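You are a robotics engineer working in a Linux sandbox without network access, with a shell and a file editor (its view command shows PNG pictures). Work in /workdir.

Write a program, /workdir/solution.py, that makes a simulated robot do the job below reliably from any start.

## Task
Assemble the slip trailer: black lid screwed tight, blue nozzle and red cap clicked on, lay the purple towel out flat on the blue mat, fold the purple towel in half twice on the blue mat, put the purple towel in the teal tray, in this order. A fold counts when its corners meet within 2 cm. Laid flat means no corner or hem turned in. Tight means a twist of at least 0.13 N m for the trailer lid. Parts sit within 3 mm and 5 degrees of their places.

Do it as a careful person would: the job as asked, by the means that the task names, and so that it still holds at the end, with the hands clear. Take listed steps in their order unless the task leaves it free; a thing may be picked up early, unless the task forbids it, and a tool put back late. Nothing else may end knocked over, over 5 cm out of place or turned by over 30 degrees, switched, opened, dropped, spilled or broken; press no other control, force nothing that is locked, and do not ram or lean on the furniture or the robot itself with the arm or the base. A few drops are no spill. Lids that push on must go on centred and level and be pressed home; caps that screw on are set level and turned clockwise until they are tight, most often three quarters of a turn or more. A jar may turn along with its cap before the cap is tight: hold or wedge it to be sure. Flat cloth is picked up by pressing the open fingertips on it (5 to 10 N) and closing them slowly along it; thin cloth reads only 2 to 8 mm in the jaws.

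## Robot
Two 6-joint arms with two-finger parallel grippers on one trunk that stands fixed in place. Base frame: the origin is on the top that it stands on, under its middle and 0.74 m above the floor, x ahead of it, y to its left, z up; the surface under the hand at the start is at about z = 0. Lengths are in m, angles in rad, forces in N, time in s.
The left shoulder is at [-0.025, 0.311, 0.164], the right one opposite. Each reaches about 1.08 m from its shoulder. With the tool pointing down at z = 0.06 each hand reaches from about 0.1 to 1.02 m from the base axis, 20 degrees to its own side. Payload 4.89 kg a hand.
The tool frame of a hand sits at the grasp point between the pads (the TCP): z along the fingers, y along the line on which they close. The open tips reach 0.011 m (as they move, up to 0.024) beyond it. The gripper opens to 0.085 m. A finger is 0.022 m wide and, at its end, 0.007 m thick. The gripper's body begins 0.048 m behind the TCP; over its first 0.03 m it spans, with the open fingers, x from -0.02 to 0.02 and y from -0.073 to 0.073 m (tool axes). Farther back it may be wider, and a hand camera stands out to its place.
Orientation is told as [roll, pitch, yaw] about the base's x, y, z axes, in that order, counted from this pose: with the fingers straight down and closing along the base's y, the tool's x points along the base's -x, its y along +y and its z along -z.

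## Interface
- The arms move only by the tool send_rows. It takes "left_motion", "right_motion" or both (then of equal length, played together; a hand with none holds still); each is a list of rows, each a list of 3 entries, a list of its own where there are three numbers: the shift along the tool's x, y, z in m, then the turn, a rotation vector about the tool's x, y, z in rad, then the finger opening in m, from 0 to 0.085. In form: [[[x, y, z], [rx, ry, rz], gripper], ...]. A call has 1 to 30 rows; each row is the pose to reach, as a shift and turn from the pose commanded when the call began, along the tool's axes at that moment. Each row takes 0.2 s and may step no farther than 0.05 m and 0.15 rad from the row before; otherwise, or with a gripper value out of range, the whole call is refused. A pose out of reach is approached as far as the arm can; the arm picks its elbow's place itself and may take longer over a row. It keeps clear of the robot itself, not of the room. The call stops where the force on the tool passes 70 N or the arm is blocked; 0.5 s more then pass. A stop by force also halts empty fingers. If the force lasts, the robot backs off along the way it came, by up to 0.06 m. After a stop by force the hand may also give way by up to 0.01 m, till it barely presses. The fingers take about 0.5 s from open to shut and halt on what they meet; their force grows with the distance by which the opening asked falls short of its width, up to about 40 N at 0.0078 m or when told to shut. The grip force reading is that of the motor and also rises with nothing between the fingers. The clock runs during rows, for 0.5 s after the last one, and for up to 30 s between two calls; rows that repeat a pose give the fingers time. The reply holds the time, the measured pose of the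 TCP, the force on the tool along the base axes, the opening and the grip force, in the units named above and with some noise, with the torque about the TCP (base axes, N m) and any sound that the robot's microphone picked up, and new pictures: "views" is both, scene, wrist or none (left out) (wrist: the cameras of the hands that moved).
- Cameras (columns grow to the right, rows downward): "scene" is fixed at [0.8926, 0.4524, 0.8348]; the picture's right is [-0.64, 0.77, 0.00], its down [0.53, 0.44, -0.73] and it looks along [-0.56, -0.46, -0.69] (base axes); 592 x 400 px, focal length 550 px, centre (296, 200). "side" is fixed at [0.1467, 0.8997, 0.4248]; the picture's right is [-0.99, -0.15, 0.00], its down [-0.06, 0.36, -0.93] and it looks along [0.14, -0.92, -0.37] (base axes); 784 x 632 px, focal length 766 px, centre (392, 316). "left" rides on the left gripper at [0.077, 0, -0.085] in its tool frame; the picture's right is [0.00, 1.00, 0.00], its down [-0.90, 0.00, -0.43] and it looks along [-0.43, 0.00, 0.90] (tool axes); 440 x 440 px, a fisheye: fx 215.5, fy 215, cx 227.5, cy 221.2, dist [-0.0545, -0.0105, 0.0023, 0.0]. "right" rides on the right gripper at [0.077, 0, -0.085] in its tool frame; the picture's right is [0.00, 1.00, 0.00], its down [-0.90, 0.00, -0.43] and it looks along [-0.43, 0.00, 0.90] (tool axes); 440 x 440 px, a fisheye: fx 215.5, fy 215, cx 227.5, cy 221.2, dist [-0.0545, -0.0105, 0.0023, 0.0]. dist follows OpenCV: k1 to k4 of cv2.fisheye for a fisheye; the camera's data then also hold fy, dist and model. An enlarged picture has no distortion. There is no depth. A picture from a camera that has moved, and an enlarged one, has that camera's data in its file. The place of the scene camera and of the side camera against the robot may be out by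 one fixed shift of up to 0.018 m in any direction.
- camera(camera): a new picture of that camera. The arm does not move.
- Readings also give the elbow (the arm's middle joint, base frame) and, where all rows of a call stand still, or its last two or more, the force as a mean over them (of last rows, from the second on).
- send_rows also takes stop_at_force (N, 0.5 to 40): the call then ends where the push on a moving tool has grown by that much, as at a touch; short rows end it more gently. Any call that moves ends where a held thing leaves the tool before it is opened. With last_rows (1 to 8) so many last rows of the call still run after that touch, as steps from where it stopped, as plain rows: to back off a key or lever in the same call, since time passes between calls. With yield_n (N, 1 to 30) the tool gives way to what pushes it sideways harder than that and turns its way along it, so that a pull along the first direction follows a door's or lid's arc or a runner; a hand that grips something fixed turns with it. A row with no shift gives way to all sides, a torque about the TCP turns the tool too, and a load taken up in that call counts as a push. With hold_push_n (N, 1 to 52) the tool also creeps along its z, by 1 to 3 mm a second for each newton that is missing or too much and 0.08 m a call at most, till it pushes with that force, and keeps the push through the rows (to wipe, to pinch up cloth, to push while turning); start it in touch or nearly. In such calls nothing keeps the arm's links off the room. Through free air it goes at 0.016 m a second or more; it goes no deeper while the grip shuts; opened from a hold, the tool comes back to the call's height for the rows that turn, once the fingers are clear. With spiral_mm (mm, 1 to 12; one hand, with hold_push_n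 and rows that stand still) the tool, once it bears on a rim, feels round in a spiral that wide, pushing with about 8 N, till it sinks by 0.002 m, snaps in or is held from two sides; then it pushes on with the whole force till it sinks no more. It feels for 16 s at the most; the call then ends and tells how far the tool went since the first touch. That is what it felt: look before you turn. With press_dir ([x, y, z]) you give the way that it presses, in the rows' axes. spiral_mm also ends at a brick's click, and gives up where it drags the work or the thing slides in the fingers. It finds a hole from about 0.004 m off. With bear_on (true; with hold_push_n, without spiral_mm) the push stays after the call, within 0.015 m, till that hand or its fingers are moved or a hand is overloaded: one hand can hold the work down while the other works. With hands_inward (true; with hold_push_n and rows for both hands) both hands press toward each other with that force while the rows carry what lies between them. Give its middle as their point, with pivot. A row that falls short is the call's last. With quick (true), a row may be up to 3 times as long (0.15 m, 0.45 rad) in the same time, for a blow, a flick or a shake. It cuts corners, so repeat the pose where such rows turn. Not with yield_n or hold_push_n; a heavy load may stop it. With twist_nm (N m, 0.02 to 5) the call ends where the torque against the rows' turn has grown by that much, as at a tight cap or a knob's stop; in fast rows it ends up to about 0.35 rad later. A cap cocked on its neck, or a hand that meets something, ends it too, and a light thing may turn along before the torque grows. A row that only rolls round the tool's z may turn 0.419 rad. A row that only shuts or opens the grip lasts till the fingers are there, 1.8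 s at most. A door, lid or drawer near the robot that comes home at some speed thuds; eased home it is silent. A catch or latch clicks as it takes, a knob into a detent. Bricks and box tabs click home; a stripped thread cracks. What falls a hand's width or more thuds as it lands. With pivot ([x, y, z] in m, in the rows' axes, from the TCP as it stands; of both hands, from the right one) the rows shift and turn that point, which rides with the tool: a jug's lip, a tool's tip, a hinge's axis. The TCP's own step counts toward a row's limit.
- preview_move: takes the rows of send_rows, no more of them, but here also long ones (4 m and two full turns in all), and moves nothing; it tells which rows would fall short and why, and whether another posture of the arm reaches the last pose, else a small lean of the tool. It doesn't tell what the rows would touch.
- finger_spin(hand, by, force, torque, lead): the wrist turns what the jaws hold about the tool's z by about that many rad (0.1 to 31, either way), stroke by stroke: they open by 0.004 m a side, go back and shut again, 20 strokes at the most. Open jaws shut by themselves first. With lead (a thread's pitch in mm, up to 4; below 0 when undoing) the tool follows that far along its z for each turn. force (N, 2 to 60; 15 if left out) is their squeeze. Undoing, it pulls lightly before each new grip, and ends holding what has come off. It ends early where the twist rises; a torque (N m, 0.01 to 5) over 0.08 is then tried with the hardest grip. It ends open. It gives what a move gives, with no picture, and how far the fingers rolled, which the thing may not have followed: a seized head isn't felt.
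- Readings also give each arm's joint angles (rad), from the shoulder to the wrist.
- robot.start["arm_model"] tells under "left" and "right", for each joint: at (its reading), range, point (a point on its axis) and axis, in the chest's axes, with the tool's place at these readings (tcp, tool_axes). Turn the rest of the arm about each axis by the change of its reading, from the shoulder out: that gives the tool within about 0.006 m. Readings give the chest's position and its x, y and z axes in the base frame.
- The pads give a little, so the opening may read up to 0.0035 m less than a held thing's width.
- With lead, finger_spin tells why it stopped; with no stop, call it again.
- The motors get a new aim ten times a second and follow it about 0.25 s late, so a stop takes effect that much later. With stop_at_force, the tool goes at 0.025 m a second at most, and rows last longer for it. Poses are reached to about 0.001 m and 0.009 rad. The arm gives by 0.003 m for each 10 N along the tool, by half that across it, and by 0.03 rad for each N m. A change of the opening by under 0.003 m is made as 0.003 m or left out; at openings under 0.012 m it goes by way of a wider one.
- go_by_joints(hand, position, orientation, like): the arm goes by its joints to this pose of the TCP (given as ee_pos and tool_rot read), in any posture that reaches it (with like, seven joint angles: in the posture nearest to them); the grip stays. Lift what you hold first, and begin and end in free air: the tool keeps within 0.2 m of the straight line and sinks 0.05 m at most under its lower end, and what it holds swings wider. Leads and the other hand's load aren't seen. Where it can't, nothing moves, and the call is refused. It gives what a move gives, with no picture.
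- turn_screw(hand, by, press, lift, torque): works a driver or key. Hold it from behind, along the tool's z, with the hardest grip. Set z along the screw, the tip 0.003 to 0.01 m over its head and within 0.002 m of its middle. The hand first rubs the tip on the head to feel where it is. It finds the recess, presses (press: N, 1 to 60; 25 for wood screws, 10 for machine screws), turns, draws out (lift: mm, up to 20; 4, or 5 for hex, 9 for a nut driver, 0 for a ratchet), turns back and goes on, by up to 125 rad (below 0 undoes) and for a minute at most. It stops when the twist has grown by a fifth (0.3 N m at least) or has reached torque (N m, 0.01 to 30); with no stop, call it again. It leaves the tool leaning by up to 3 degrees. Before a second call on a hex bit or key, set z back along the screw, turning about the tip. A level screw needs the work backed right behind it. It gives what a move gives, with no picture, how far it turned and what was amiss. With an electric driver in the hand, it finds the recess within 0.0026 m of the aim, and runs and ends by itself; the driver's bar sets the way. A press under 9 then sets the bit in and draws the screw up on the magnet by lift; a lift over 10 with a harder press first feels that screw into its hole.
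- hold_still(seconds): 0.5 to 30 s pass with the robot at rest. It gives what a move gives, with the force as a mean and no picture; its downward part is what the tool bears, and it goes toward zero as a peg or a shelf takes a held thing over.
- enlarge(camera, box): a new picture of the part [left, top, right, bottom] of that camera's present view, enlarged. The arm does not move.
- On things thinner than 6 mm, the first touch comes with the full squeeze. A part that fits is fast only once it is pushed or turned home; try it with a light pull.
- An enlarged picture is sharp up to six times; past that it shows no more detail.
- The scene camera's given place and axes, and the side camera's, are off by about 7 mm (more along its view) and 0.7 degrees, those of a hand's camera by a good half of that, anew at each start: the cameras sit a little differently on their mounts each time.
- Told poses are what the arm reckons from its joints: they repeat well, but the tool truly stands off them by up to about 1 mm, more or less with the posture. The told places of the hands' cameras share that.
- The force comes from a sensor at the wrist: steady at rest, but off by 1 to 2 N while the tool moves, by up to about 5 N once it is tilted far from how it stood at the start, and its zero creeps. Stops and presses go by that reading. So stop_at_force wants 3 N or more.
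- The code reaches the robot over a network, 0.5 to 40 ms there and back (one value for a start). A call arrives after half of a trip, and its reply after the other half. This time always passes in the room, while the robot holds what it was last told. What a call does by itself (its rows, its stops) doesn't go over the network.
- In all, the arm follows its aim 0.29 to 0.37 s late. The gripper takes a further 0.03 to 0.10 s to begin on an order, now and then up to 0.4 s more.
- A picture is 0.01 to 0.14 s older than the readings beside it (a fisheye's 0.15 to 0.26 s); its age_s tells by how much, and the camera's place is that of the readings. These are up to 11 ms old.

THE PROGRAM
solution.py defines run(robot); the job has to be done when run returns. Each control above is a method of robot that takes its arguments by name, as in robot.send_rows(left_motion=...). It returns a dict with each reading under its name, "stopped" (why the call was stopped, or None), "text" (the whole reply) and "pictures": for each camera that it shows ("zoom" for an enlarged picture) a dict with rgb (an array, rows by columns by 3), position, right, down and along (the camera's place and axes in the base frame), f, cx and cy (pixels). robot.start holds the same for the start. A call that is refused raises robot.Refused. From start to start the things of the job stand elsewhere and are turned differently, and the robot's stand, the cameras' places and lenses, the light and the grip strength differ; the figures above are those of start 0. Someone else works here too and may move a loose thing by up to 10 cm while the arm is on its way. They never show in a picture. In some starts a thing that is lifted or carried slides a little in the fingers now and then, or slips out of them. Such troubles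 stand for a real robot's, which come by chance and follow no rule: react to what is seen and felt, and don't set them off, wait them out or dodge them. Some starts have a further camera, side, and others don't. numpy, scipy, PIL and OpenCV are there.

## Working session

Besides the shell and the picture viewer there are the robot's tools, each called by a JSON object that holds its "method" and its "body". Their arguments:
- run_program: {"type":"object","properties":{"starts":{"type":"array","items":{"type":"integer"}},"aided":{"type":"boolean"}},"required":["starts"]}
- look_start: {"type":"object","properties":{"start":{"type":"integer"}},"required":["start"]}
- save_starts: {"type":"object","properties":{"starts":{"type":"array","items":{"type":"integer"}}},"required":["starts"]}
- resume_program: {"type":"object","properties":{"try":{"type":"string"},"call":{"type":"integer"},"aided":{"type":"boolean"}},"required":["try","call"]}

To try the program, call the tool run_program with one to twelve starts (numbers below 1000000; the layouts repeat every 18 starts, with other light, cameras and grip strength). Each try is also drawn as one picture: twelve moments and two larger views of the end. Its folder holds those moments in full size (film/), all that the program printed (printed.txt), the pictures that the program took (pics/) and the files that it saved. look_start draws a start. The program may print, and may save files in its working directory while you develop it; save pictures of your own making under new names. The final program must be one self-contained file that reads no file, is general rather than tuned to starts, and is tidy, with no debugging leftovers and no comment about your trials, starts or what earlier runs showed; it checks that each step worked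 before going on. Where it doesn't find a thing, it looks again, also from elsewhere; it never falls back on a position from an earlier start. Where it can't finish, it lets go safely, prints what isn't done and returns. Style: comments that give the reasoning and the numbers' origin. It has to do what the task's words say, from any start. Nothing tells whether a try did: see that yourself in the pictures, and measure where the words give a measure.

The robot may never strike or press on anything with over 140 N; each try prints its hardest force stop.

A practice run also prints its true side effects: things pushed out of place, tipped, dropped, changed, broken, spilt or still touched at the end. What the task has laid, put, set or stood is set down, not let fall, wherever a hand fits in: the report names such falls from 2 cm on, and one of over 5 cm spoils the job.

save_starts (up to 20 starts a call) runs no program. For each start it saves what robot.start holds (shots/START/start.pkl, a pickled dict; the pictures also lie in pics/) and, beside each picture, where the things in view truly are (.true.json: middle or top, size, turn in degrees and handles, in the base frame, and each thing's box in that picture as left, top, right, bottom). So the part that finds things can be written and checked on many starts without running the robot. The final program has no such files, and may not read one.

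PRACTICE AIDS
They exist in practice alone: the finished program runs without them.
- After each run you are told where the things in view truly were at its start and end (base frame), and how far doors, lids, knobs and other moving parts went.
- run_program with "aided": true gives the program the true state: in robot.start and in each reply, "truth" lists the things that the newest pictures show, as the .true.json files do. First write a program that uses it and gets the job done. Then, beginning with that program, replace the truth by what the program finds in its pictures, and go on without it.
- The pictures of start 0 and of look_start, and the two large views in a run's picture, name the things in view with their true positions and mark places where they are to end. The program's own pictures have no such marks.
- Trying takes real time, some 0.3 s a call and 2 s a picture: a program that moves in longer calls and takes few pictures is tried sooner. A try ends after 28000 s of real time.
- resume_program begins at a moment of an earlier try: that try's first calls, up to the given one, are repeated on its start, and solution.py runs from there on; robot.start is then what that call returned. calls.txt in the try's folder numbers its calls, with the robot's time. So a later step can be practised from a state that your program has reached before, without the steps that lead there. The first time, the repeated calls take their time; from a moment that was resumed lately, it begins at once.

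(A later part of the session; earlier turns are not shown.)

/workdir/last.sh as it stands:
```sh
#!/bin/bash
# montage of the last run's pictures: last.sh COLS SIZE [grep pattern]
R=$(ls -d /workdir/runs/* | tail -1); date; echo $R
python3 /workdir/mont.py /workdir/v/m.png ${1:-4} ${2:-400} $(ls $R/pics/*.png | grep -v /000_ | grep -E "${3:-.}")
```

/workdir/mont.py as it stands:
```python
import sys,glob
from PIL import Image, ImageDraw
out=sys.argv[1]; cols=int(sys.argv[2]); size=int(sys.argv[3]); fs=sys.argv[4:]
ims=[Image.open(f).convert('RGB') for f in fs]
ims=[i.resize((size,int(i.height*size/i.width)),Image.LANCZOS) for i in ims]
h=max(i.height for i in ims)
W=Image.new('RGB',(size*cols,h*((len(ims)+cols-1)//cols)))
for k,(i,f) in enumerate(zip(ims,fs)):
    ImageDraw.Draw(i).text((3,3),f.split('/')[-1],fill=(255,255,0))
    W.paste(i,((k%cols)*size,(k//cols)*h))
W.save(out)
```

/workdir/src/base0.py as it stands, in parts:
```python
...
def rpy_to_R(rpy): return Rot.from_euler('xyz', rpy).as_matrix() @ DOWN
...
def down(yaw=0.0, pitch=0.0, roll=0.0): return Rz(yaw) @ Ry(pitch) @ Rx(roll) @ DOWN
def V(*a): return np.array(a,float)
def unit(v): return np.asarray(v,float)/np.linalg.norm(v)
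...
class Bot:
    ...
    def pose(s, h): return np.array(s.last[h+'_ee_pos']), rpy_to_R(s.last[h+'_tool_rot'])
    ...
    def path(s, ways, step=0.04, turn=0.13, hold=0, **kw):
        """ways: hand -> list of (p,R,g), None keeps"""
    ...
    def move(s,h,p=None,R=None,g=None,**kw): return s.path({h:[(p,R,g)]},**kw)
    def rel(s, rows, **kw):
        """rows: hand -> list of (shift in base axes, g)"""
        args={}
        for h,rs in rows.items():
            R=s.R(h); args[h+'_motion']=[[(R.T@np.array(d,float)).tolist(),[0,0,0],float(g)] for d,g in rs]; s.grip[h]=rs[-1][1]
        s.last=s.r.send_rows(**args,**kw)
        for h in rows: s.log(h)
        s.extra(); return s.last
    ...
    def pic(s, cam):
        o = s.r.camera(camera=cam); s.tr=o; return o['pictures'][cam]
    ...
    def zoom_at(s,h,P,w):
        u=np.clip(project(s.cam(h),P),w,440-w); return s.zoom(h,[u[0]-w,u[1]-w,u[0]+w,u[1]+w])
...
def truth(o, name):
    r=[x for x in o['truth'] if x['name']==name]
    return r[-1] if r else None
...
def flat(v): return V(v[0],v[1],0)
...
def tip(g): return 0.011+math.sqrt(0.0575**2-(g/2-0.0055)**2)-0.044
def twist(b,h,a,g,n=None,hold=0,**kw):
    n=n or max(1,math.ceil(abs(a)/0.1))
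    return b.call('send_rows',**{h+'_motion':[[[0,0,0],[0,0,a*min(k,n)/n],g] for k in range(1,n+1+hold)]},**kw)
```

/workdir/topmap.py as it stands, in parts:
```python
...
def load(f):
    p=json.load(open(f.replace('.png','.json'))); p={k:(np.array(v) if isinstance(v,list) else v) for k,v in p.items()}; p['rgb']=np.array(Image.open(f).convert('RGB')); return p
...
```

{"method": "resume_program", "body": {"try": "007_start2", "call": 29, "aided": true}}

```text
start 2: the program ran to its end; ended at 101 s after 25 calls; force stops 0; side effects: trailer lid is still touched; picture: runs/008_start2/film.png
truly, at the start (base frame, m): slip trailer bottle middle [0.579, -0.176, 0.042], turned -90.0 degrees; trailer lid middle [0.358, -0.207, 0.013], turned -66.0 degrees; trailer nozzle middle [0.222, -0.265, 0.007], turned 170.0 degrees; nozzle cap middle [0.487, -0.168, 0.008], turned 136.0 degrees; purple towel middle [0.3, 0.172, 0.021], its own corners [[0.219, 0.154, 0.003], [0.323, 0.248, 0.004], [0.432, 0.155, 0.003], [0.239, 0.074, 0.003]], 29% lying open; blue mat top [0.42, 0.125, 0.0], turned -90.0 degrees; teal tray top [0.451, -0.405, 0.004], turned -76.0 degrees; teal tray middle [0.451, -0.405, 0.02], turned 14.0 degrees
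truly, at the end (base frame, m): slip trailer bottle middle [0.583, -0.173, 0.042], turned -133.0 degrees; trailer lid middle [0.583, -0.173, 0.083], turned 144.0 degrees; trailer nozzle middle [0.222, -0.265, 0.007], turned 170.0 degrees; nozzle cap middle [0.487, -0.168, 0.008], turned 136.0 degrees; purple towel middle [0.3, 0.172, 0.021], its own corners [[0.219, 0.154, 0.003], [0.323, 0.248, 0.004], [0.432, 0.155, 0.003], [0.239, 0.074, 0.003]], 29% lying open; blue mat top [0.42, 0.125, 0.0], turned -90.0 degrees; teal tray top [0.451, -0.405, 0.004], turned -76.0 degrees; teal tray middle [0.451, -0.405, 0.02], turned 14.0 degrees; clay pat middle [0.86, -0.2, 0.134], turned -79.0 degrees; clay pat middle [0.86, -0.275, 0.134], turned -79.0 degrees
4.6 [0.5815, -0.1747, 0.0979] [-0.005, 0.002, 2.098] F [-0.3, 1.0, 24.5] T [-0.05, 0.05, 0.0] gap 0.0344 39.6 
r t 67.0 [0.5821, -0.1748, 0.098] [-0.003, -0.002, 1.798] F [-0.9, 0.8, 26.4] T [-0.05, 0.08, -0.01] gap 0.0344 39.7 
r t 69.5 [0.582, -0.1747, 0.0979] [-0.007, 0.0, 1.501] F [1.3, -1.1, 26.3] T [-0.07, 0.07, 0.01] gap 0.0344 40.0 
r t 71.9 [0.5823, -0.175, 0.0977] [-0.005, -0.002, 1.201] F [1.4, 0.3, 24.4] T [-0.01, 0.28, -0.01] gap 0.0344 39.7 
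r t 74.3 [0.5821, -0.1748, 0.0976] [-0.007, -0.002, 0.899] F [2.1, -1.5, 26.3] T [-0.09, 0.14, -0.01] gap 0.0344 39.5 
r t 76.7 [0.5821, -0.1747, 0.0975] [-0.007, -0.003, 0.595] F [2.1, -1.8, 23.6] T [0.0, 0.05, 0.01] gap 0.0344 39.8 
r t 79.1 [0.5824, -0.1749, 0.0974] [-0.004, -0.002, 0.295] F [0.1, -1.4, 24.7] T [0.01, 0.13, -0.01] gap 0.0344 38.9 
r t 81.5 [0.5823, -0.1749, 0.0972] [-0.003, -0.004, 0.0] F [-0.1, -1.5, 24.5] T [-0.01, 0.14, -0.02] gap 0.0344 39.5 
r t 84.0 [0.5819, -0.175, 0.0971] [-0.002, -0.007, -0.302] F [0.1, -1.6, 24.6] T [0.01, 0.19, -0.04] gap 0.0344 39.6 
r t 86.4 [0.5819, -0.175, 0.0968] [-0.002, -0.004, -0.601] F [-0.4, -1.7, 25.0] T [0.01, 0.06, 0.0] gap 0.0344 39.1 
r t 88.8 [0.5816, -0.175, 0.0967] [0.002, -0.005, -0.901] F [-0.8, -1.1, 24.7] T [-0.07, 0.22, -0.01] gap 0.0344 39.9 
r t 91.6 [0.5816, -0.1748, 0.0966] [0.002, -0.004, -1.204] F [-0.3, -1.3, 24.5] T [-0.03, 0.12, 0.0] gap 0.0344 39.4 
r t 95.2 [0.5811, -0.1746, 0.0964] [0.005, -0.002, -1.499] F [-0.8, -1.4, 26.9] T [0.01, 0.25, -0.01] gap 0.0344 39.1 
r t 98.8 [0.5816, -0.1747, 0.0963] [0.001, 0.003, -1.798] F [0.3, -0.4, 24.3] T [0.07, 0.15, 0.0] gap 0.0344 40.0 
r t 100.1 [0.5816, -0.1744, 0.0966] [0.004, 0.002, -1.895] F [0.3, -1.2, 1.5] T [0.16, 0.0, -0.07] gap 0.0344 39.2 STOP
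   >> ['stopped in row 3 (right hand): the torque grew by the amount asked; the commanded pose is now the measured one']
[('bottle', [0.582, -0.173, 0.042], -127.0, 0), ('er lid', [0.582, -0.173, 0.083], 150.0, 0), ('nozzle', [0.222, -0.265, 0.007], 170.0, 107), ('le cap', [0.487, -0.168, 0.008], 136.0, 90)]
r t 101.4 [0.5826, -0.1747, 0.0966] [0.001, 0.002, -1.986] F [-0.4, -0.3, 2.3] T [0.02, -0.05, -0.02] gap 0.0344 39.5 STOP
   >> ['stopped in row 3 (right hand): the torque grew by the amount asked; the commanded pose is now the measured one']
[('bottle', [0.583, -0.173, 0.042], -133.0, 0), ('er lid', [0.583, -0.173, 0.083], 144.0, 0), ('nozzle', [0.222, -0.265, 0.007], 170.0, 107), ('le cap', [0.487, -0.168, 0.008], 136.0, 90)]
```

```bash
cd /workdir; head -9 runs/008_start2/printed.txt | cut -c1-200
```

```text
r t 44.9 [0.58, -0.1756, 0.0989] [0.003, 0.005, -2.4] F [0.5, 0.6, 9.0] T [0.03, 0.07, -0.01] gap 0.0344 40.0 
r t 46.5 [0.5802, -0.1755, 0.099] [0.003, 0.004, -2.4] F [-0.1, -0.2, 0.1] T [0.01, -0.04, 0.0] gap 0.0465 0.1 
r t 51.4 [0.5792, -0.1758, 0.0946] [-0.002, 0.002, 0.3] F [0.2, -0.5, -0.3] T [0.08, 0.02, -0.01] gap 0.0465 0.1 
r t 56.2 [0.5794, -0.1745, 0.0985] [0.0, 0.0, 2.997] F [0.5, -0.5, -1.2] T [0.07, 0.07, 0.0] gap 0.0465 0.0 
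r t 57.4 [0.5794, -0.1745, 0.0986] [0.0, 0.0, 2.995] F [0.8, -0.6, -0.6] T [0.08, 0.12, -0.02] gap 0.0344 39.4 
r t 59.8 [0.5805, -0.1742, 0.0984] [0.0, 0.001, 2.697] F [-3.2, 0.7, 24.4] T [0.15, 0.21, 0.01] gap 0.0344 39.4 
r t 62.2 [0.5812, -0.1747, 0.0981] [-0.004, 0.002, 2.401] F [-2.1, 0.4, 24.6] T [0.01, 0.29, -0.01] gap 0.0344 39.9 
r t 64.6 [0.5815, -0.1747, 0.0979] [-0.005, 0.002, 2.098] F [-0.3, 1.0, 24.5] T [-0.05, 0.05, 0.0] gap 0.0344 39.6 
r t 67.0 [0.5821, -0.1748, 0.098] [-0.003, -0.002, 1.798] F [-0.9, 0.8, 26.4] T [-0.05, 0.08, -0.01] gap 0.0344 39.7 
```

```bash
cd /workdir; sed -n '28,60p' runs/008_start2/calls.txt | tr '\n' ';'
cat > exp/e8.py <<'EOF'
def tt(b,cam='scene'):
    b.pic(cam); print([(t['name'][-6:],t['centre'],t['yaw'],t['tilt']) for t in b.tr['truth'] if 'trailer' in t['name'] and 'nozz' not in t['name']])
def run(robot):
    b=Bot(robot); h='right'
    ol=b.log; b.log=lambda k: ol(k) if k=='right' else None
    tt(b)
    for k in range(9):
        twist(b,h,0.25,0.0,n=3,hold=0,hold_push_n=40,twist_nm=0.4)
        tt(b)
EOF
cat src/base0.py exp/e8.py > solution.py
```

```text
28 44.1 s hold_still;29 44.1 s enlarge;30 44.9 s send_rows;31 46.5 s send_rows;32 51.4 s send_rows;33 56.2 s send_rows;34 57.4 s send_rows;35 59.8 s send_rows;36 62.2 s send_rows;37 64.6 s send_rows;38 67.0 s send_rows;39 69.5 s send_rows;40 71.9 s send_rows;41 74.3 s send_rows;42 76.7 s send_rows;43 79.1 s send_rows;44 81.5 s send_rows;45 84.0 s send_rows;46 86.4 s send_rows;47 88.8 s send_rows;48 91.6 s send_rows;49 95.2 s send_rows;50 98.8 s send_rows;51 100.1 s send_rows;52 100.1 s camera;53 101.4 s send_rows;54 101.4 s camera;
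```

{"method": "resume_program", "body": {"try": "008_start2", "call": 46, "aided": true}}

```text
start 2: the program ran to its end; ended at 98 s after 19 calls; force stops 0; side effects: trailer lid is still touched; picture: runs/009_start2/film.png
truly, at the start (base frame, m): slip trailer bottle middle [0.579, -0.176, 0.042], turned -90.0 degrees; trailer lid middle [0.358, -0.207, 0.013], turned -66.0 degrees; trailer nozzle middle [0.222, -0.265, 0.007], turned 170.0 degrees; nozzle cap middle [0.487, -0.168, 0.008], turned 136.0 degrees; purple towel middle [0.3, 0.172, 0.021], its own corners [[0.219, 0.154, 0.003], [0.323, 0.248, 0.004], [0.432, 0.155, 0.003], [0.239, 0.074, 0.003]], 29% lying open; blue mat top [0.42, 0.125, 0.0], turned -90.0 degrees; teal tray top [0.451, -0.405, 0.004], turned -76.0 degrees; teal tray middle [0.451, -0.405, 0.02], turned 14.0 degrees
truly, at the end (base frame, m): slip trailer bottle middle [0.585, -0.174, 0.042], turned -174.0 degrees; trailer lid middle [0.585, -0.174, 0.083], turned 96.0 degrees; trailer nozzle middle [0.222, -0.265, 0.007], turned 170.0 degrees; nozzle cap middle [0.487, -0.168, 0.008], turned 136.0 degrees; purple towel middle [0.3, 0.172, 0.021], its own corners [[0.219, 0.154, 0.003], [0.323, 0.248, 0.004], [0.432, 0.155, 0.003], [0.239, 0.074, 0.003]], 29% lying open; blue mat top [0.42, 0.125, 0.0], turned -90.0 degrees; teal tray top [0.451, -0.405, 0.004], turned -76.0 degrees; teal tray middle [0.451, -0.405, 0.02], turned 14.0 degrees; clay pat middle [0.86, -0.2, 0.134], turned -79.0 degrees; clay pat middle [0.86, -0.275, 0.134], turned -79.0 degrees; clay scale tare button middle [0.995, -0.224, 0.139], slid to -0.0 (shut 0.0, open 0.002)
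truly, parts that move: clay scale tare button slides from 0 (shut) to 2 (open) mm: -0 at the start, -0 to -0 on the way, -0 at the end
[('bottle', [0.581, -0.174, 0.042], -100.0, 0), ('er lid', [0.581, -0.174, 0.083], -136.0, 0)]
r t 87.6 [0.582, -0.1749, 0.0965] [0.0, -0.005, -0.85] F [-3.5, -2.8, 38.6] T [0.0, 0.46, 0.02] gap 0.0344 39.8 
[('bottle', [0.581, -0.174, 0.042], -100.0, 0), ('er lid', [0.581, -0.174, 0.083], -150.0, 0)]
r t 88.8 [0.5822, -0.1749, 0.0964] [-0.002, -0.004, -1.1] F [-2.5, -2.6, 39.6] T [-0.05, 0.39, 0.05] gap 0.0344 39.3 
[('bottle', [0.582, -0.173, 0.042], -100.0, 0), ('er lid', [0.582, -0.173, 0.083], -165.0, 0)]
r t 90.1 [0.5818, -0.1748, 0.0963] [0.004, -0.005, -1.346] F [-2.2, -2.9, 38.6] T [-0.03, 0.3, 0.11] gap 0.0344 39.4 
[('bottle', [0.582, -0.173, 0.042], -101.0, 0), ('er lid', [0.582, -0.173, 0.083], -179.0, 0)]
r t 91.3 [0.582, -0.1746, 0.0962] [0.0, -0.003, -1.595] F [-2.8, -2.7, 38.7] T [-0.01, 0.37, 0.14] gap 0.0344 39.9 
[('bottle', [0.582, -0.173, 0.042], -103.0, 0), ('er lid', [0.582, -0.173, 0.083], 167.0, 0)]
r t 92.9 [0.5828, -0.1749, 0.0961] [0.005, 0.004, -1.841] F [-0.8, -0.5, 38.2] T [-0.05, 0.1, 0.12] gap 0.0344 40.2 
[('bottle', [0.584, -0.173, 0.042], -117.0, 0), ('er lid', [0.583, -0.173, 0.083], 153.0, 0)]
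r t 94.6 [0.583, -0.1749, 0.0961] [0.007, 0.009, -2.094] F [-1.4, -0.6, 39.5] T [-0.01, 0.2, 0.14] gap 0.0344 40.1 
[('bottle', [0.584, -0.173, 0.042], -131.0, 0), ('er lid', [0.584, -0.173, 0.083], 138.0, 0)]
r t 95.8 [0.583, -0.1749, 0.0961] [0.007, 0.01, -2.342] F [-1.0, -0.8, 39.4] T [-0.05, 0.23, 0.2] gap 0.0344 39.4 
[('bottle', [0.584, -0.173, 0.042], -146.0, 0), ('er lid', [0.584, -0.173, 0.083], 124.0, 0)]
r t 97.0 [0.5829, -0.1747, 0.0961] [0.005, 0.014, -2.592] F [0.4, -1.6, 38.8] T [-0.04, 0.15, 0.16] gap 0.0344 39.2 
[('bottle', [0.585, -0.174, 0.042], -160.0, 0), ('er lid', [0.584, -0.174, 0.083], 110.0, 0)]
r t 98.3 [0.583, -0.175, 0.096] [0.003, 0.013, -2.841] F [0.7, -0.7, 39.8] T [-0.08, 0.08, 0.18] gap 0.0344 39.4 
[('bottle', [0.585, -0.174, 0.042], -174.0, 0), ('er lid', [0.585, -0.174, 0.083], 96.0, 0)]
```

```bash
cd /workdir
cat > exp/e9.py <<'EOF'
def tt(b,cam='scene'):
    b.pic(cam); y=[t['yaw'] for t in b.tr['truth'] if 'trailer' in t['name'] and 'nozz' not in t['name']]; print('      rel',y,(y[1]-y[0]+180)%360-180 if len(y)>1 else '')
def run(robot):
    b=Bot(robot); h='right'
    p=b.p(h); B=V(0.585,-0.174,0)
    b.rel({h:[((0,0,0.012),0.0)]})
    b.move(h,g=0.046,hold=1)
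    b.move(h,B+V(0,0,0.0965),down(-0.5)); b.move(h,B+V(0,0,0.0965),down(np.pi/2+0.3))
    R=down(-np.pi/2+0.4,-0.98); f=flat(R[:,2]); f=unit(f); G=B-0.008*f+V(0,0,0.047)
    b.path({'left':[(B+V(-0.1,0.25,0.2),R,0.085),(G-0.08*f,None,None)]})
    b.move('left',G,R,step=0.01,stop_at_force=5)
    b.move('left',g=0.0,hold=2)
    b.move(h,g=0.0,hold=1)
    b.pic('side'); tt(b)
    ol=b.log; b.log=lambda k: ol(k) if k=='right' else None
    twist(b,h,-0.8,0.0,n=8); tt(b)
    for k in range(11):
        twist(b,h,0.12,0.0,n=1,hold=0)
        tt(b)
        if abs(b.last['right_torque'][2])>0.6: break
EOF
cat src/base0.py exp/e9.py > solution.py
```

```text
(no output)
```

{"method": "resume_program", "body": {"try": "009_start2", "call": 65, "aided": true}}

```text
start 2: the program ran to its end; ended at 128 s after 28 calls; force stops 0; side effects: trailer bottle is still touched; trailer lid is still touched; picture: runs/010_start2/film.png
truly, at the start (base frame, m): slip trailer bottle middle [0.579, -0.176, 0.042], turned -90.0 degrees; trailer lid middle [0.358, -0.207, 0.013], turned -66.0 degrees; trailer nozzle middle [0.222, -0.265, 0.007], turned 170.0 degrees; nozzle cap middle [0.487, -0.168, 0.008], turned 136.0 degrees; purple towel middle [0.3, 0.172, 0.021], its own corners [[0.219, 0.154, 0.003], [0.323, 0.248, 0.004], [0.432, 0.155, 0.003], [0.239, 0.074, 0.003]], 29% lying open; blue mat top [0.42, 0.125, 0.0], turned -90.0 degrees; teal tray top [0.451, -0.405, 0.004], turned -76.0 degrees; teal tray middle [0.451, -0.405, 0.02], turned 14.0 degrees
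truly, at the end (base frame, m): slip trailer bottle middle [0.585, -0.174, 0.042], turned -175.0 degrees; trailer lid middle [0.585, -0.174, 0.083], turned 95.0 degrees; trailer nozzle middle [0.222, -0.265, 0.007], turned 170.0 degrees; nozzle cap middle [0.487, -0.168, 0.008], turned 136.0 degrees; purple towel middle [0.3, 0.172, 0.021], its own corners [[0.219, 0.154, 0.003], [0.323, 0.248, 0.004], [0.432, 0.155, 0.003], [0.239, 0.074, 0.003]], 29% lying open; blue mat top [0.42, 0.125, 0.0], turned -90.0 degrees; teal tray top [0.451, -0.405, 0.004], turned -76.0 degrees; teal tray middle [0.451, -0.405, 0.02], turned 14.0 degrees; clay pat middle [0.86, -0.2, 0.134], turned -79.0 degrees; clay pat middle [0.86, -0.275, 0.134], turned -79.0 degrees; clay scale tare button middle [0.995, -0.224, 0.139], slid to -0.0 (shut 0.0, open 0.002)
truly, parts that move: clay scale tare button slides from 0 (shut) to 2 (open) mm: -0 at the start, -0 to -0 on the way, -0 at the end
r t 99.1 [0.5818, -0.1748, 0.0964] [0.004, 0.01, -2.849] F [3.0, -1.1, 14.1] T [0.01, -0.19, 0.0] gap 0.0344 39.5 
r t 101.2 [0.5816, -0.1748, 0.0965] [0.004, 0.01, -2.849] F [0.1, -0.4, -0.8] T [0.05, 0.03, -0.01] gap 0.0465 0.1 
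r t 105.6 [0.5828, -0.1742, 0.0895] [-0.009, 0.007, -0.501] F [0.4, -0.6, -0.6] T [0.09, 0.05, -0.04] gap 0.0465 0.1 
r t 110.0 [0.585, -0.1739, 0.0963] [0.005, -0.002, 1.87] F [0.4, -1.2, -0.2] T [0.16, 0.07, -0.03] gap 0.0465 0.0 
l t 112.8 [0.5504, -0.0927, 0.0476] [-0.004, -0.979, -1.168] F [-0.4, 0.2, 2.4] T [0.17, 0.09, 0.03] gap 0.0853 0.2 
l t 116.7 [0.5821, -0.1666, 0.0461] [-0.002, -0.979, -1.168] F [-0.3, 0.1, 1.8] T [0.14, 0.08, -0.01] gap 0.0853 0.0 
l t 118.3 [0.5818, -0.1665, 0.0467] [0.0, -0.981, -1.17] F [-0.2, 0.3, 2.2] T [0.11, 0.07, -0.01] gap 0.0505 39.8 
r t 119.5 [0.5851, -0.174, 0.0965] [0.005, -0.002, 1.868] F [0.4, -0.6, -0.2] T [0.09, 0.07, -0.04] gap 0.0347 39.6 
      rel [-173.0, 97.0] -90.0
r t 121.8 [0.5847, -0.1743, 0.0969] [0.004, -0.003, 2.672] F [-0.1, 0.3, 0.1] T [-0.06, 0.02, -0.05] gap 0.0347 39.4 
      rel [-173.0, 143.0] -44.0
r t 122.6 [0.5848, -0.1738, 0.0968] [0.004, -0.003, 2.55] F [-0.2, -1.5, -0.1] T [-0.04, 0.0, -0.01] gap 0.0347 39.5 
      rel [-173.0, 136.0] -51.0
r t 123.4 [0.5847, -0.1741, 0.0968] [0.003, -0.003, 2.433] F [0.5, -1.1, -0.3] T [0.05, 0.08, 0.01] gap 0.0347 39.8 
      rel [-173.0, 129.0] -58.0
r t 124.2 [0.5847, -0.1741, 0.0967] [0.004, -0.003, 2.313] F [0.2, -0.9, -0.4] T [0.08, 0.02, 0.03] gap 0.0347 39.8 
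      rel [-173.0, 122.0] -65.0
r t 125.1 [0.5848, -0.1742, 0.0967] [0.004, -0.003, 2.194] F [0.3, -0.4, -0.6] T [0.03, 0.06, 0.09] gap 0.0347 39.4 
      rel [-173.0, 115.0] -72.0
r t 125.9 [0.5848, -0.1741, 0.0966] [0.004, -0.004, 2.075] F [0.5, -0.3, 0.1] T [0.03, 0.06, 0.15] gap 0.0347 40.1 
      rel [-173.0, 109.0] -78.0
r t 126.7 [0.5848, -0.1741, 0.0965] [0.005, -0.003, 1.96] F [0.2, -0.8, -0.5] T [0.09, 0.02, 0.21] gap 0.0347 39.4 
      rel [-174.0, 102.0] -84.0
r t 127.5 [0.5848, -0.174, 0.0966] [0.005, -0.002, 1.848] F [0.3, -0.5, -0.9] T [-0.06, -0.15, 0.52] gap 0.0347 39.3 
      rel [-174.0, 96.0] -90.0
r t 128.4 [0.585, -0.1744, 0.0966] [0.004, -0.004, 1.736] F [-1.2, -2.0, -0.5] T [0.01, -0.06, 0.89] gap 0.0344 38.9 
      rel [-175.0, 95.0] -90.0
```

```bash
cd /workdir; R=$(ls -d runs/* | tail -1); head -18 $R/printed.txt | cut -c1-170; python3 mont.py v/m.png 2 600 $(ls $R/pics/*side.png | tail -1) $(ls $R/pics/*scene.png | tail -1)
```

```text
r t 99.1 [0.5818, -0.1748, 0.0964] [0.004, 0.01, -2.849] F [3.0, -1.1, 14.1] T [0.01, -0.19, 0.0] gap 0.0344 39.5 
r t 101.2 [0.5816, -0.1748, 0.0965] [0.004, 0.01, -2.849] F [0.1, -0.4, -0.8] T [0.05, 0.03, -0.01] gap 0.0465 0.1 
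r t 105.6 [0.5828, -0.1742, 0.0895] [-0.009, 0.007, -0.501] F [0.4, -0.6, -0.6] T [0.09, 0.05, -0.04] gap 0.0465 0.1 
r t 110.0 [0.585, -0.1739, 0.0963] [0.005, -0.002, 1.87] F [0.4, -1.2, -0.2] T [0.16, 0.07, -0.03] gap 0.0465 0.0 
l t 112.8 [0.5504, -0.0927, 0.0476] [-0.004, -0.979, -1.168] F [-0.4, 0.2, 2.4] T [0.17, 0.09, 0.03] gap 0.0853 0.2 
l t 116.7 [0.5821, -0.1666, 0.0461] [-0.002, -0.979, -1.168] F [-0.3, 0.1, 1.8] T [0.14, 0.08, -0.01] gap 0.0853 0.0 
l t 118.3 [0.5818, -0.1665, 0.0467] [0.0, -0.981, -1.17] F [-0.2, 0.3, 2.2] T [0.11, 0.07, -0.01] gap 0.0505 39.8 
r t 119.5 [0.5851, -0.174, 0.0965] [0.005, -0.002, 1.868] F [0.4, -0.6, -0.2] T [0.09, 0.07, -0.04] gap 0.0347 39.6 
      rel [-173.0, 97.0] -90.0
r t 121.8 [0.5847, -0.1743, 0.0969] [0.004, -0.003, 2.672] F [-0.1, 0.3, 0.1] T [-0.06, 0.02, -0.05] gap 0.0347 39.4 
      rel [-173.0, 143.0] -44.0
r t 122.6 [0.5848, -0.1738, 0.0968] [0.004, -0.003, 2.55] F [-0.2, -1.5, -0.1] T [-0.04, 0.0, -0.01] gap 0.0347 39.5 
      rel [-173.0, 136.0] -51.0
r t 123.4 [0.5847, -0.1741, 0.0968] [0.003, -0.003, 2.433] F [0.5, -1.1, -0.3] T [0.05, 0.08, 0.01] gap 0.0347 39.8 
      rel [-173.0, 129.0] -58.0
r t 124.2 [0.5847, -0.1741, 0.0967] [0.004, -0.003, 2.313] F [0.2, -0.9, -0.4] T [0.08, 0.02, 0.03] gap 0.0347 39.8 
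      rel [-173.0, 122.0] -65.0
r t 125.1 [0.5848, -0.1742, 0.0967] [0.004, -0.003, 2.194] F [0.3, -0.4, -0.6] T [0.03, 0.06, 0.09] gap 0.0347 39.4 
```

View /workdir/v/m.png

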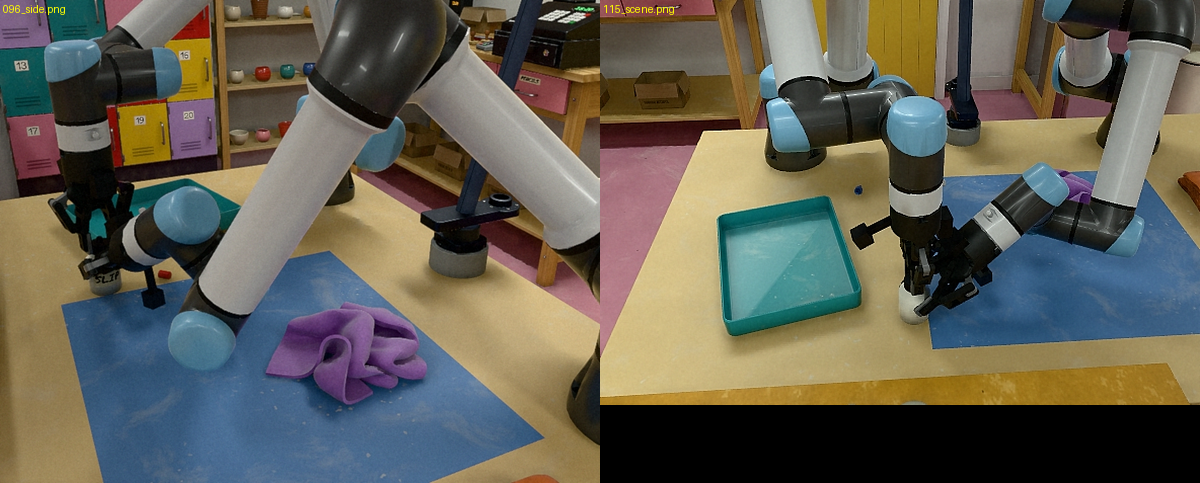

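```bash
cd /workdir
cat > src/kin0.py <<'EOF'
MIRROR={'right':V(1,1,1),'left':V(1,-1,1)}
FOOT=V(0.06,-0.42,0.164)
def fk(h,q):
    u=V(math.cos(q[0]),math.sin(q[0]),0); v=V(-u[1],u[0],0)
    E=FOOT+0.425*(math.sin(q[1])*u+math.cos(q[1])*UP)
    W1=E+0.392*(math.sin(q[1]+q[2])*u+math.cos(q[1]+q[2])*UP)
    n=math.cos(q[3])*u+math.sin(q[3])*UP
    z=math.sin(q[4])*np.cross(v,n)+math.cos(q[4])*v
    x=-math.cos(q[5])*n-math.sin(q[5])*np.cross(z,n)
    W=W1+0.134*v+0.1*n
    m=MIRROR[h]; x,z=x*m,z*m
    return (W*m+0.2423*z), np.column_stack([x,np.cross(z,x),z])
def ik(h,p,R):
    m=MIRROR[h]; x,z=R[:,0]*m,R[:,2]*m
    W=p*m-0.2423*z-FOOT; r=math.hypot(W[0],W[1])
    if r<0.15: return None
    q1=math.atan2(W[1],W[0])-math.asin(0.134/r)
    u=V(math.cos(q1),math.sin(q1),0); v=V(-u[1],u[0],0)
    n=unit(np.cross(z,v)); W1=W-0.1*n; a,c=W1@u,W1[2]
    k=(a*a+c*c-0.425**2-0.392**2)/(2*0.425*0.392)
    if abs(k)>1: return None
    q3=math.acos(k); q2=math.atan2(a,c)-math.atan2(0.392*math.sin(q3),0.425+0.392*k)
    return V(q1,q2,q3,math.atan2(n[2],n@u),math.acos(z@v),math.atan2(-x@np.cross(z,n),-x@n))
def travel(b,h,p,R,g=None,z=0.2,**kw):
    p0,R0=b.pose(h); p=np.array(p,float)
    a=V(p0[0],p0[1],max(z,p0[2])); c=V(p[0],p[1],max(z,p[2]))
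    q0,q1=ik(h,a,R0),ik(h,c,R); print('   q',q1)
    n=max(2,math.ceil(np.abs(q1-q0).max()/0.1))
    return b.path({h:[(a,R0,g)]+[(*fk(h,q0+(q1-q0)*k/n),g) for k in range(1,n+1)]+[(p,R,g)]},step=0.049,turn=0.149,**kw)
EOF
python3 - <<'EOF'
import pickle
exec(open('src/base0.py').read()); exec(open('src/kin0.py').read())
for s in (0,5,13):
    d=pickle.load(open(f'shots/{s}/start.pkl','rb'))
    for h in ('left','right'):
        p,R=np.array(d[h+'_ee_pos']),rpy_to_R(d[h+'_tool_rot']); q=ik(h,p,R); print(q,d[h+'_joint angles'],np.abs(fk(h,q)[0]-p).max(),np.abs(fk(h,q)[1]-R).max())
EOF
cat > exp/e10.py <<'EOF'
def tt(b,cam='scene',names=('trailer nozzle','nozzle cap','trailer lid')):
    if cam: b.pic(cam)
    print('   T',[(t['name'][-6:],t['centre'],t['yaw'],t['tilt']) for t in b.tr['truth'] if t['name'] in names])
def pickpose(c,yaw,al,uL,g):
    # c: point on the table under the part's base centre; tip direction yaw
    d=V(math.cos(yaw),math.sin(yaw),0); R=down(yaw+np.pi,-al)
    R=down(yaw+np.pi,-al); Lc=c+d*uL+V(0,0,0.001)
    return Lc-R[:,0]*0.011-R[:,2]*tip(g),R
def insert(b,h,base,axis_local,B,zs,name):
    # base: base centre in tool frame; axis_local
    yaw=-np.pi/2-0.25; f=V(math.cos(yaw),math.sin(yaw),0)
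    th=math.atan2(axis_local[0],-axis_local[2])
    R=down(yaw+np.pi,th); print('axis',R@axis_local,'tilt',math.degrees(th))
    P=lambda z:B+V(0,0,z)-R@base
    travel(b,h,P(zs+0.03),R,z=0.2); b.move(h,P(zs+0.02),R)
    b.zoom_at(h,B+V(0,0,zs+0.015),55); tt(b,None)
    b.move(h,P(zs+0.004),R); b.zoom_at(h,B+V(0,0,zs+0.01),55); tt(b,None); b.pic('side')
    b.move(h,P(zs-0.03),R,step=0.002,stop_at_force=4); print('   base z',(b.p(h)+R@base)[2])
    for k in range(14):
        b.rel({h:[((0,0,-0.001),0.0)]}); print('   base z',(b.p(h)+R@base)[2])
        if b.last[h+'_contact_force'][2]>38: break
    b.zoom_at(h,B+V(0,0,zs+0.01),55); tt(b,None)
    for k in range(3):
        F=b.last[h+'_contact_force'][2]
        if F>3: b.rel({h:[((0,0,0.00015*F),0.0)]})
    b.move(h,g=0.04,hold=1)
    b.move(h,b.p(h)-R[:,2]*0.05); b.zoom_at(h,B+V(0,0,zs+0.01),45); tt(b,None)
def run(robot):
    b=Bot(robot); h='right'
    B=V(0.585,-0.174,0)
    b.rel({h:[((0,0,0.0185),0.0)]})
    b.move(h,g=0.046,hold=1); b.move(h,b.p(h)+V(0,0,0.1))
    travel(b,h,V(0.2,-0.85,0.3),down(-1.3))
    N=V(0.222,-0.265,0); y=math.radians(170); d=V(math.cos(y),math.sin(y),0)
    travel(b,'left',N-0.008*d+V(0,0,0.05),down(y-np.pi),0.04)
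    b.zoom_at('left',N,40); tt(b,None)
    b.move('left',N-0.008*d+V(0,0,tip(0.017)+0.0015),down(y-np.pi)); b.move('left',g=0,hold=2)
    b.zoom_at('left',N,50); tt(b,None)
    travel(b,'left',V(0.5,0.0,tip(0.017)+0.002),down(0.6),z=0.06); b.move('left',g=0.04,hold=2)
    travel(b,'left',V(0.35,0.45,0.3),down())
    travel(b,h,V(0.5,0.0,0.08),down(0.6),0.04)
    b.zoom_at(h,V(0.5,0,0),40); tt(b,None); t=truth(b.tr,'trailer nozzle')
    y=math.radians(t['yaw']); d=V(math.cos(y),math.sin(y),0); ti=math.radians(t['tilt']); ax=d*math.sin(ti)+UP*math.cos(ti)
    base=V(*t['centre'][:2],0.0074)-0.017*ax
    p,R=pickpose(flat(base),y,math.radians(25),0.0198,0.017)
    b.move(h,p+V(0,0,0.02),R); b.move(h,p,R); b.move(h,g=0,hold=2); b.zoom_at(h,base,55); tt(b,None)
    p,R=b.pose(h)
    insert(b,h,R.T@(base-p),R.T@ax,B,0.096,'nozzle')
    travel(b,h,V(0.487,-0.168,0.1),down(0.3),0.04,z=0.22)
    b.zoom_at(h,V(0.487,-0.168,0),30); tt(b,None)
EOF
cat src/base0.py src/kin0.py exp/e10.py > solution.py
```

```text
[ 0.6607  0.0679  1.4578 -0.0028  1.5711  0.6607] [0.661, 0.068, 0.0, 1.459, 1.524, 1.571, 0.661] 5.551115123125783e-17 1.665338772102471e-16
[-0.3516 -0.3413  1.9579  0.0038  1.5694 -0.3516] [-0.351, -0.34, 0.0, 1.958, 1.62, 1.569, -0.353] 1.1102230246251565e-16 1.6682875835127905e-16
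[0.5047 0.3719 1.1535 0.     1.5708 0.5047] [0.504, 0.372, 0.0, 1.154, 1.525, 1.571, 0.504] 2.220446049250313e-16 5.359722851889765e-17
[-0.8219 -0.2996  1.938   0.0014  1.5693 -0.8219] [-0.822, -0.3, 0.0, 1.939, 1.641, 1.569, -0.822] 5.551115123125783e-17 2.220446049250313e-16
[0.732  0.1541 1.424  0.     1.5708 0.732 ] [0.731, 0.154, 0.0, 1.424, 1.58, 1.571, 0.731] 1.1102230246251565e-16 4.5545782985899827e-17
[0.0061 0.2546 1.4712 0.     1.5708 0.0061] [0.007, 0.255, 0.0, 1.473, 1.728, 1.571, 0.007] 5.551115123125783e-17 2.220446049250313e-16
```

{"method": "resume_program", "body": {"try": "009_start2", "call": 65, "aided": true}}

```text
start 2: the program ran to its end; ended at 173 s after 49 calls; force stops 0; side effects: none; picture: runs/011_start2/film.png
truly, at the start (base frame, m): slip trailer bottle middle [0.579, -0.176, 0.042], turned -90.0 degrees; trailer lid middle [0.358, -0.207, 0.013], turned -66.0 degrees; trailer nozzle middle [0.222, -0.265, 0.007], turned 170.0 degrees; nozzle cap middle [0.487, -0.168, 0.008], turned 136.0 degrees; purple towel middle [0.3, 0.172, 0.021], its own corners [[0.219, 0.154, 0.003], [0.323, 0.248, 0.004], [0.432, 0.155, 0.003], [0.239, 0.074, 0.003]], 29% lying open; blue mat top [0.42, 0.125, 0.0], turned -90.0 degrees; teal tray top [0.451, -0.405, 0.004], turned -76.0 degrees; teal tray middle [0.451, -0.405, 0.02], turned 14.0 degrees
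truly, at the end (base frame, m): slip trailer bottle middle [0.581, -0.175, 0.042], turned -175.0 degrees; trailer lid middle [0.581, -0.175, 0.083], turned 95.0 degrees; trailer nozzle middle [0.641, -0.181, 0.007], turned 70.0 degrees; nozzle cap middle [0.487, -0.168, 0.008], turned 136.0 degrees; purple towel middle [0.3, 0.172, 0.021], its own corners [[0.219, 0.154, 0.003], [0.323, 0.248, 0.004], [0.432, 0.155, 0.003], [0.239, 0.074, 0.003]], 29% lying open; blue mat top [0.42, 0.125, 0.0], turned -90.0 degrees; teal tray top [0.451, -0.405, 0.004], turned -76.0 degrees; teal tray middle [0.451, -0.405, 0.02], turned 14.0 degrees; folded orange t-shirt middle [0.351, 0.55, 0.031], turned -89.0 degrees; folded orange t-shirt middle [0.35, 0.542, 0.01], turned -91.0 degrees; clay pat middle [0.86, -0.2, 0.134], turned -79.0 degrees; clay pat middle [0.86, -0.275, 0.134], turned -79.0 degrees; clay pat middle [0.86, -0.35, 0.134], turned -81.0 degrees; orange t-shirt middle [0.655, 0.575, 0.036], its own corners (two of the hem, then the upper outer ends) [[0.585, 0.573, 0.006], [0.647, 0.574, 0.006], [0.685, 0.479, 0.005], [0.598, 0.655, 0.009]], the middle of its top edge [0.74, 0.577, 0.007], 19% lying open; shirt basket middle [0.65, 0.57, 0.03], turned -90.0 degrees
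[0.5904, -0.1536, 0.1012] [-0.002, 1.402, 1.319] F [-1.7, 2.3, 14.7] T [0.07, -0.01, 0.35] gap 0.0177 39.6 
   base z 0.08590633106944631
r t 157.6 [0.5904, -0.1536, 0.1011] [-0.002, 1.403, 1.321] F [-1.8, 2.6, 17.8] T [-0.01, 0.01, 0.37] gap 0.0177 39.6 
   base z 0.08580633106944631
r t 158.5 [0.5904, -0.1538, 0.101] [0.0, 1.405, 1.323] F [-1.8, 3.2, 21.3] T [-0.09, 0.02, 0.36] gap 0.0177 40.3 
   base z 0.08570633106944632
r t 159.3 [0.5904, -0.1536, 0.1008] [-0.002, 1.408, 1.321] F [-1.9, 2.9, 24.6] T [-0.15, 0.04, 0.37] gap 0.0177 39.5 
   base z 0.08550633106944631
r t 160.1 [0.5904, -0.1539, 0.1008] [-0.002, 1.408, 1.321] F [-1.8, 4.1, 27.9] T [-0.18, 0.07, 0.37] gap 0.0177 39.7 
   base z 0.08550633106944631
r t 160.9 [0.5905, -0.1538, 0.1009] [-0.003, 1.412, 1.321] F [-1.8, 3.0, 31.4] T [-0.29, 0.1, 0.37] gap 0.0177 39.7 
   base z 0.08560633106944632
r t 161.7 [0.5905, -0.1541, 0.1008] [-0.002, 1.414, 1.321] F [-1.9, 4.5, 34.6] T [-0.34, 0.12, 0.39] gap 0.0177 40.3 
   base z 0.08550633106944631
r t 162.5 [0.5905, -0.1538, 0.1007] [-0.002, 1.417, 1.321] F [-2.0, 2.9, 38.0] T [-0.41, 0.14, 0.39] gap 0.0177 39.7 
   base z 0.08540633106944631
r t 163.3 [0.5905, -0.1541, 0.1006] [-0.002, 1.419, 1.323] F [-1.8, 4.5, 41.3] T [-0.46, 0.16, 0.37] gap 0.0177 40.4 
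   base z 0.08530633106944631
   T [('er lid', [0.582, -0.175, 0.083], 95.0, 0), ('nozzle', [0.587, -0.164, 0.11], 95.0, 28), ('le cap', [0.487, -0.168, 0.008], 136.0, 90)]
r t 164.2 [0.5904, -0.1542, 0.101] [0.002, 1.407, 1.325] F [-1.5, 4.3, 22.1] T [-0.23, 0.07, 0.32] gap 0.0177 40.2 
r t 165.0 [0.5904, -0.154, 0.1014] [-0.002, 1.401, 1.321] F [-1.7, 2.7, 12.1] T [-0.04, -0.01, 0.32] gap 0.0177 40.2 
r t 165.8 [0.5904, -0.1542, 0.1016] [-0.004, 1.398, 1.319] F [-2.0, 2.6, 8.5] T [0.0, -0.03, 0.37] gap 0.0177 40.3 
r t 167.4 [0.5903, -0.1542, 0.1018] [0.0, 1.4, 1.321] F [-1.8, 2.9, 1.5] T [0.15, -0.08, 0.36] gap 0.0403 0.0 
r t 168.5 [0.6022, -0.1068, 0.1088] [-0.002, 1.396, 1.321] F [-1.5, 2.9, 1.5] T [0.15, -0.08, 0.33] gap 0.0403 0.2 
   T [('er lid', [0.581, -0.175, 0.083], 95.0, 0), ('nozzle', [0.641, -0.181, 0.007], 70.0, 105), ('le cap', [0.487, -0.168, 0.008], 136.0, 90)]
   q [ 0.2595  0.015   1.8848  0.      1.5708 -0.0405]
r t 173.3 [0.4863, -0.1677, 0.1003] [-0.003, 0.003, 0.297] F [-0.4, -0.8, 0.0] T [0.12, -0.04, -0.01] gap 0.0403 0.0 
   T [('er lid', [0.581, -0.175, 0.083], 95.0, 0), ('nozzle', [0.641, -0.181, 0.007], 70.0, 105), ('le cap', [0.487, -0.168, 0.008], 136.0, 90)]
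```

```bash
cd /workdir; ./last.sh 4 400 "zoom|side"; R=$(ls -d runs/* | tail -1); head -42 $R/printed.txt | cut -c1-150 | grep -v "^l t\|  q"
```

```text
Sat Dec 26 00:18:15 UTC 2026
/workdir/runs/011_start2
r t 99.1 [0.5801, -0.1748, 0.0967] [0.0, 0.002, -2.849] F [1.0, -0.5, 1.2] T [0.08, -0.07, -0.01] gap 0.0344 39.5 
r t 100.3 [0.5796, -0.1749, 0.0963] [0.0, 0.002, -2.849] F [0.7, -0.3, -0.7] T [0.03, 0.1, 0.0] gap 0.0465 0.1 
r t 101.5 [0.5794, -0.1752, 0.1962] [0.0, 0.002, -2.849] F [0.5, -0.2, -0.9] T [0.0, 0.09, -0.03] gap 0.0465 0.1 
r t 105.7 [0.5322, -0.6267, 0.2573] [-0.005, -0.002, -2.081] F [0.2, -0.3, -0.9] T [0.05, 0.03, -0.02] gap 0.0465 0.0 
r t 110.0 [0.2009, -0.8512, 0.2995] [0.004, 0.0, -1.3] F [0.9, -0.5, -0.5] T [0.06, 0.12, -0.01] gap 0.0465 0.1 
   >> ['left hand out of reach, approached as far as the arm can: row 24 (row 24: the arm would meet the other arm; short by 0.017 m and 0.052 rad)']
   T [('er lid', [0.581, -0.174, 0.083], 95.0, 0), ('nozzle', [0.222, -0.265, 0.007], 170.0, 107), ('le cap', [0.487, -0.168, 0.008], 136.0, 90)]
   T [('er lid', [0.581, -0.174, 0.083], 95.0, 0), ('nozzle', [0.221, -0.265, 0.01], 116.0, 107), ('le cap', [0.487, -0.168, 0.008], 136.0, 90)]
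r t 133.4 [0.6101, -0.425, 0.2453] [-0.002, 0.0, -0.119] F [-0.1, -0.6, -0.2] T [0.05, -0.01, 0.0] gap 0.0403 0.1 
r t 137.9 [0.5005, 0.0, 0.0797] [-0.003, 0.0, 0.597] F [0.1, -0.2, 1.0] T [0.01, 0.02, 0.02] gap 0.0403 0.2 
   T [('er lid', [0.581, -0.174, 0.083], 95.0, 0), ('nozzle', [0.493, -0.005, 0.007], 160.0, 105), ('le cap', [0.487, -0.168, 0.008], 136.0, 90)]
r t 140.1 [0.4895, -0.0041, 0.0469] [0.005, -0.435, -0.349] F [0.0, 0.6, 0.3] T [-0.06, 0.01, -0.07] gap 0.0403 0.0 
r t 140.9 [0.4896, -0.0038, 0.0279] [-0.003, -0.438, -0.345] F [-0.3, 0.3, 0.4] T [-0.01, -0.04, -0.03] gap 0.0403 0.0 
r t 142.3 [0.4895, -0.0038, 0.0278] [-0.003, -0.438, -0.345] F [-0.4, 0.4, 0.5] T [-0.02, -0.05, -0.04] gap 0.0177 39.4 
   T [('er lid', [0.581, -0.174, 0.083], 95.0, 0), ('nozzle', [0.484, -0.001, 0.014], 36.0, 78), ('le cap', [0.487, -0.168, 0.008], 136.0, 90)]
axis [-0.0033  0.0008  1.    ] tilt 79.90394686037497
r t 148.8 [0.5898, -0.1546, 0.1415] [-0.009, 1.395, 1.313] F [-1.4, 3.1, 1.9] T [0.21, -0.09, 0.34] gap 0.0177 39.7 
r t 149.6 [0.5898, -0.1535, 0.1315] [-0.007, 1.393, 1.314] F [-1.6, 2.6, 2.1] T [0.26, -0.1, 0.34] gap 0.0177 40.0 
   T [('er lid', [0.581, -0.174, 0.083], 95.0, 0), ('nozzle', [0.587, -0.164, 0.141], 95.0, 26), ('le cap', [0.487, -0.168, 0.008], 136.0, 90)]
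r t 150.4 [0.5913, -0.1547, 0.1148] [0.04, 1.394, 1.353] F [-1.6, 2.3, 2.0] T [0.26, -0.11, 0.33] gap 0.0177 39.7 
   T [('er lid', [0.581, -0.174, 0.083], 95.0, 0), ('nozzle', [0.588, -0.165, 0.124], 94.0, 27), ('le cap', [0.487, -0.168, 0.008], 136.0, 90)]
r t 152.8 [0.5905, -0.1537, 0.102] [-0.007, 1.395, 1.316] F [-2.2, 2.6, 3.5] T [0.3, -0.08, 0.38] gap 0.0177 39.7 STOP
   >> ["stopped in row 9 (right hand): the force on the tool changed by as much as was asked; the commanded pose now lies on the row's line, as far al
   base z 0.08670633106944631
r t 153.6 [0.5906, -0.1537, 0.1018] [-0.005, 1.394, 1.316] F [-2.1, 2.6, 5.5] T [0.25, -0.08, 0.37] gap 0.0177 39.9 
   base z 0.08650633106944632
r t 154.4 [0.5906, -0.1537, 0.1016] [-0.005, 1.398, 1.318] F [-2.0, 2.3, 8.3] T [0.2, -0.06, 0.38] gap 0.0177 39.5 
   base z 0.08630633106944631
r t 155.2 [0.5906, -0.1537, 0.1015] [-0.004, 1.4, 1.319] F [-2.1, 2.5, 11.3] T [0.12, -0.04, 0.4] gap 0.0177 39.8 
   base z 0.08620633106944632
```

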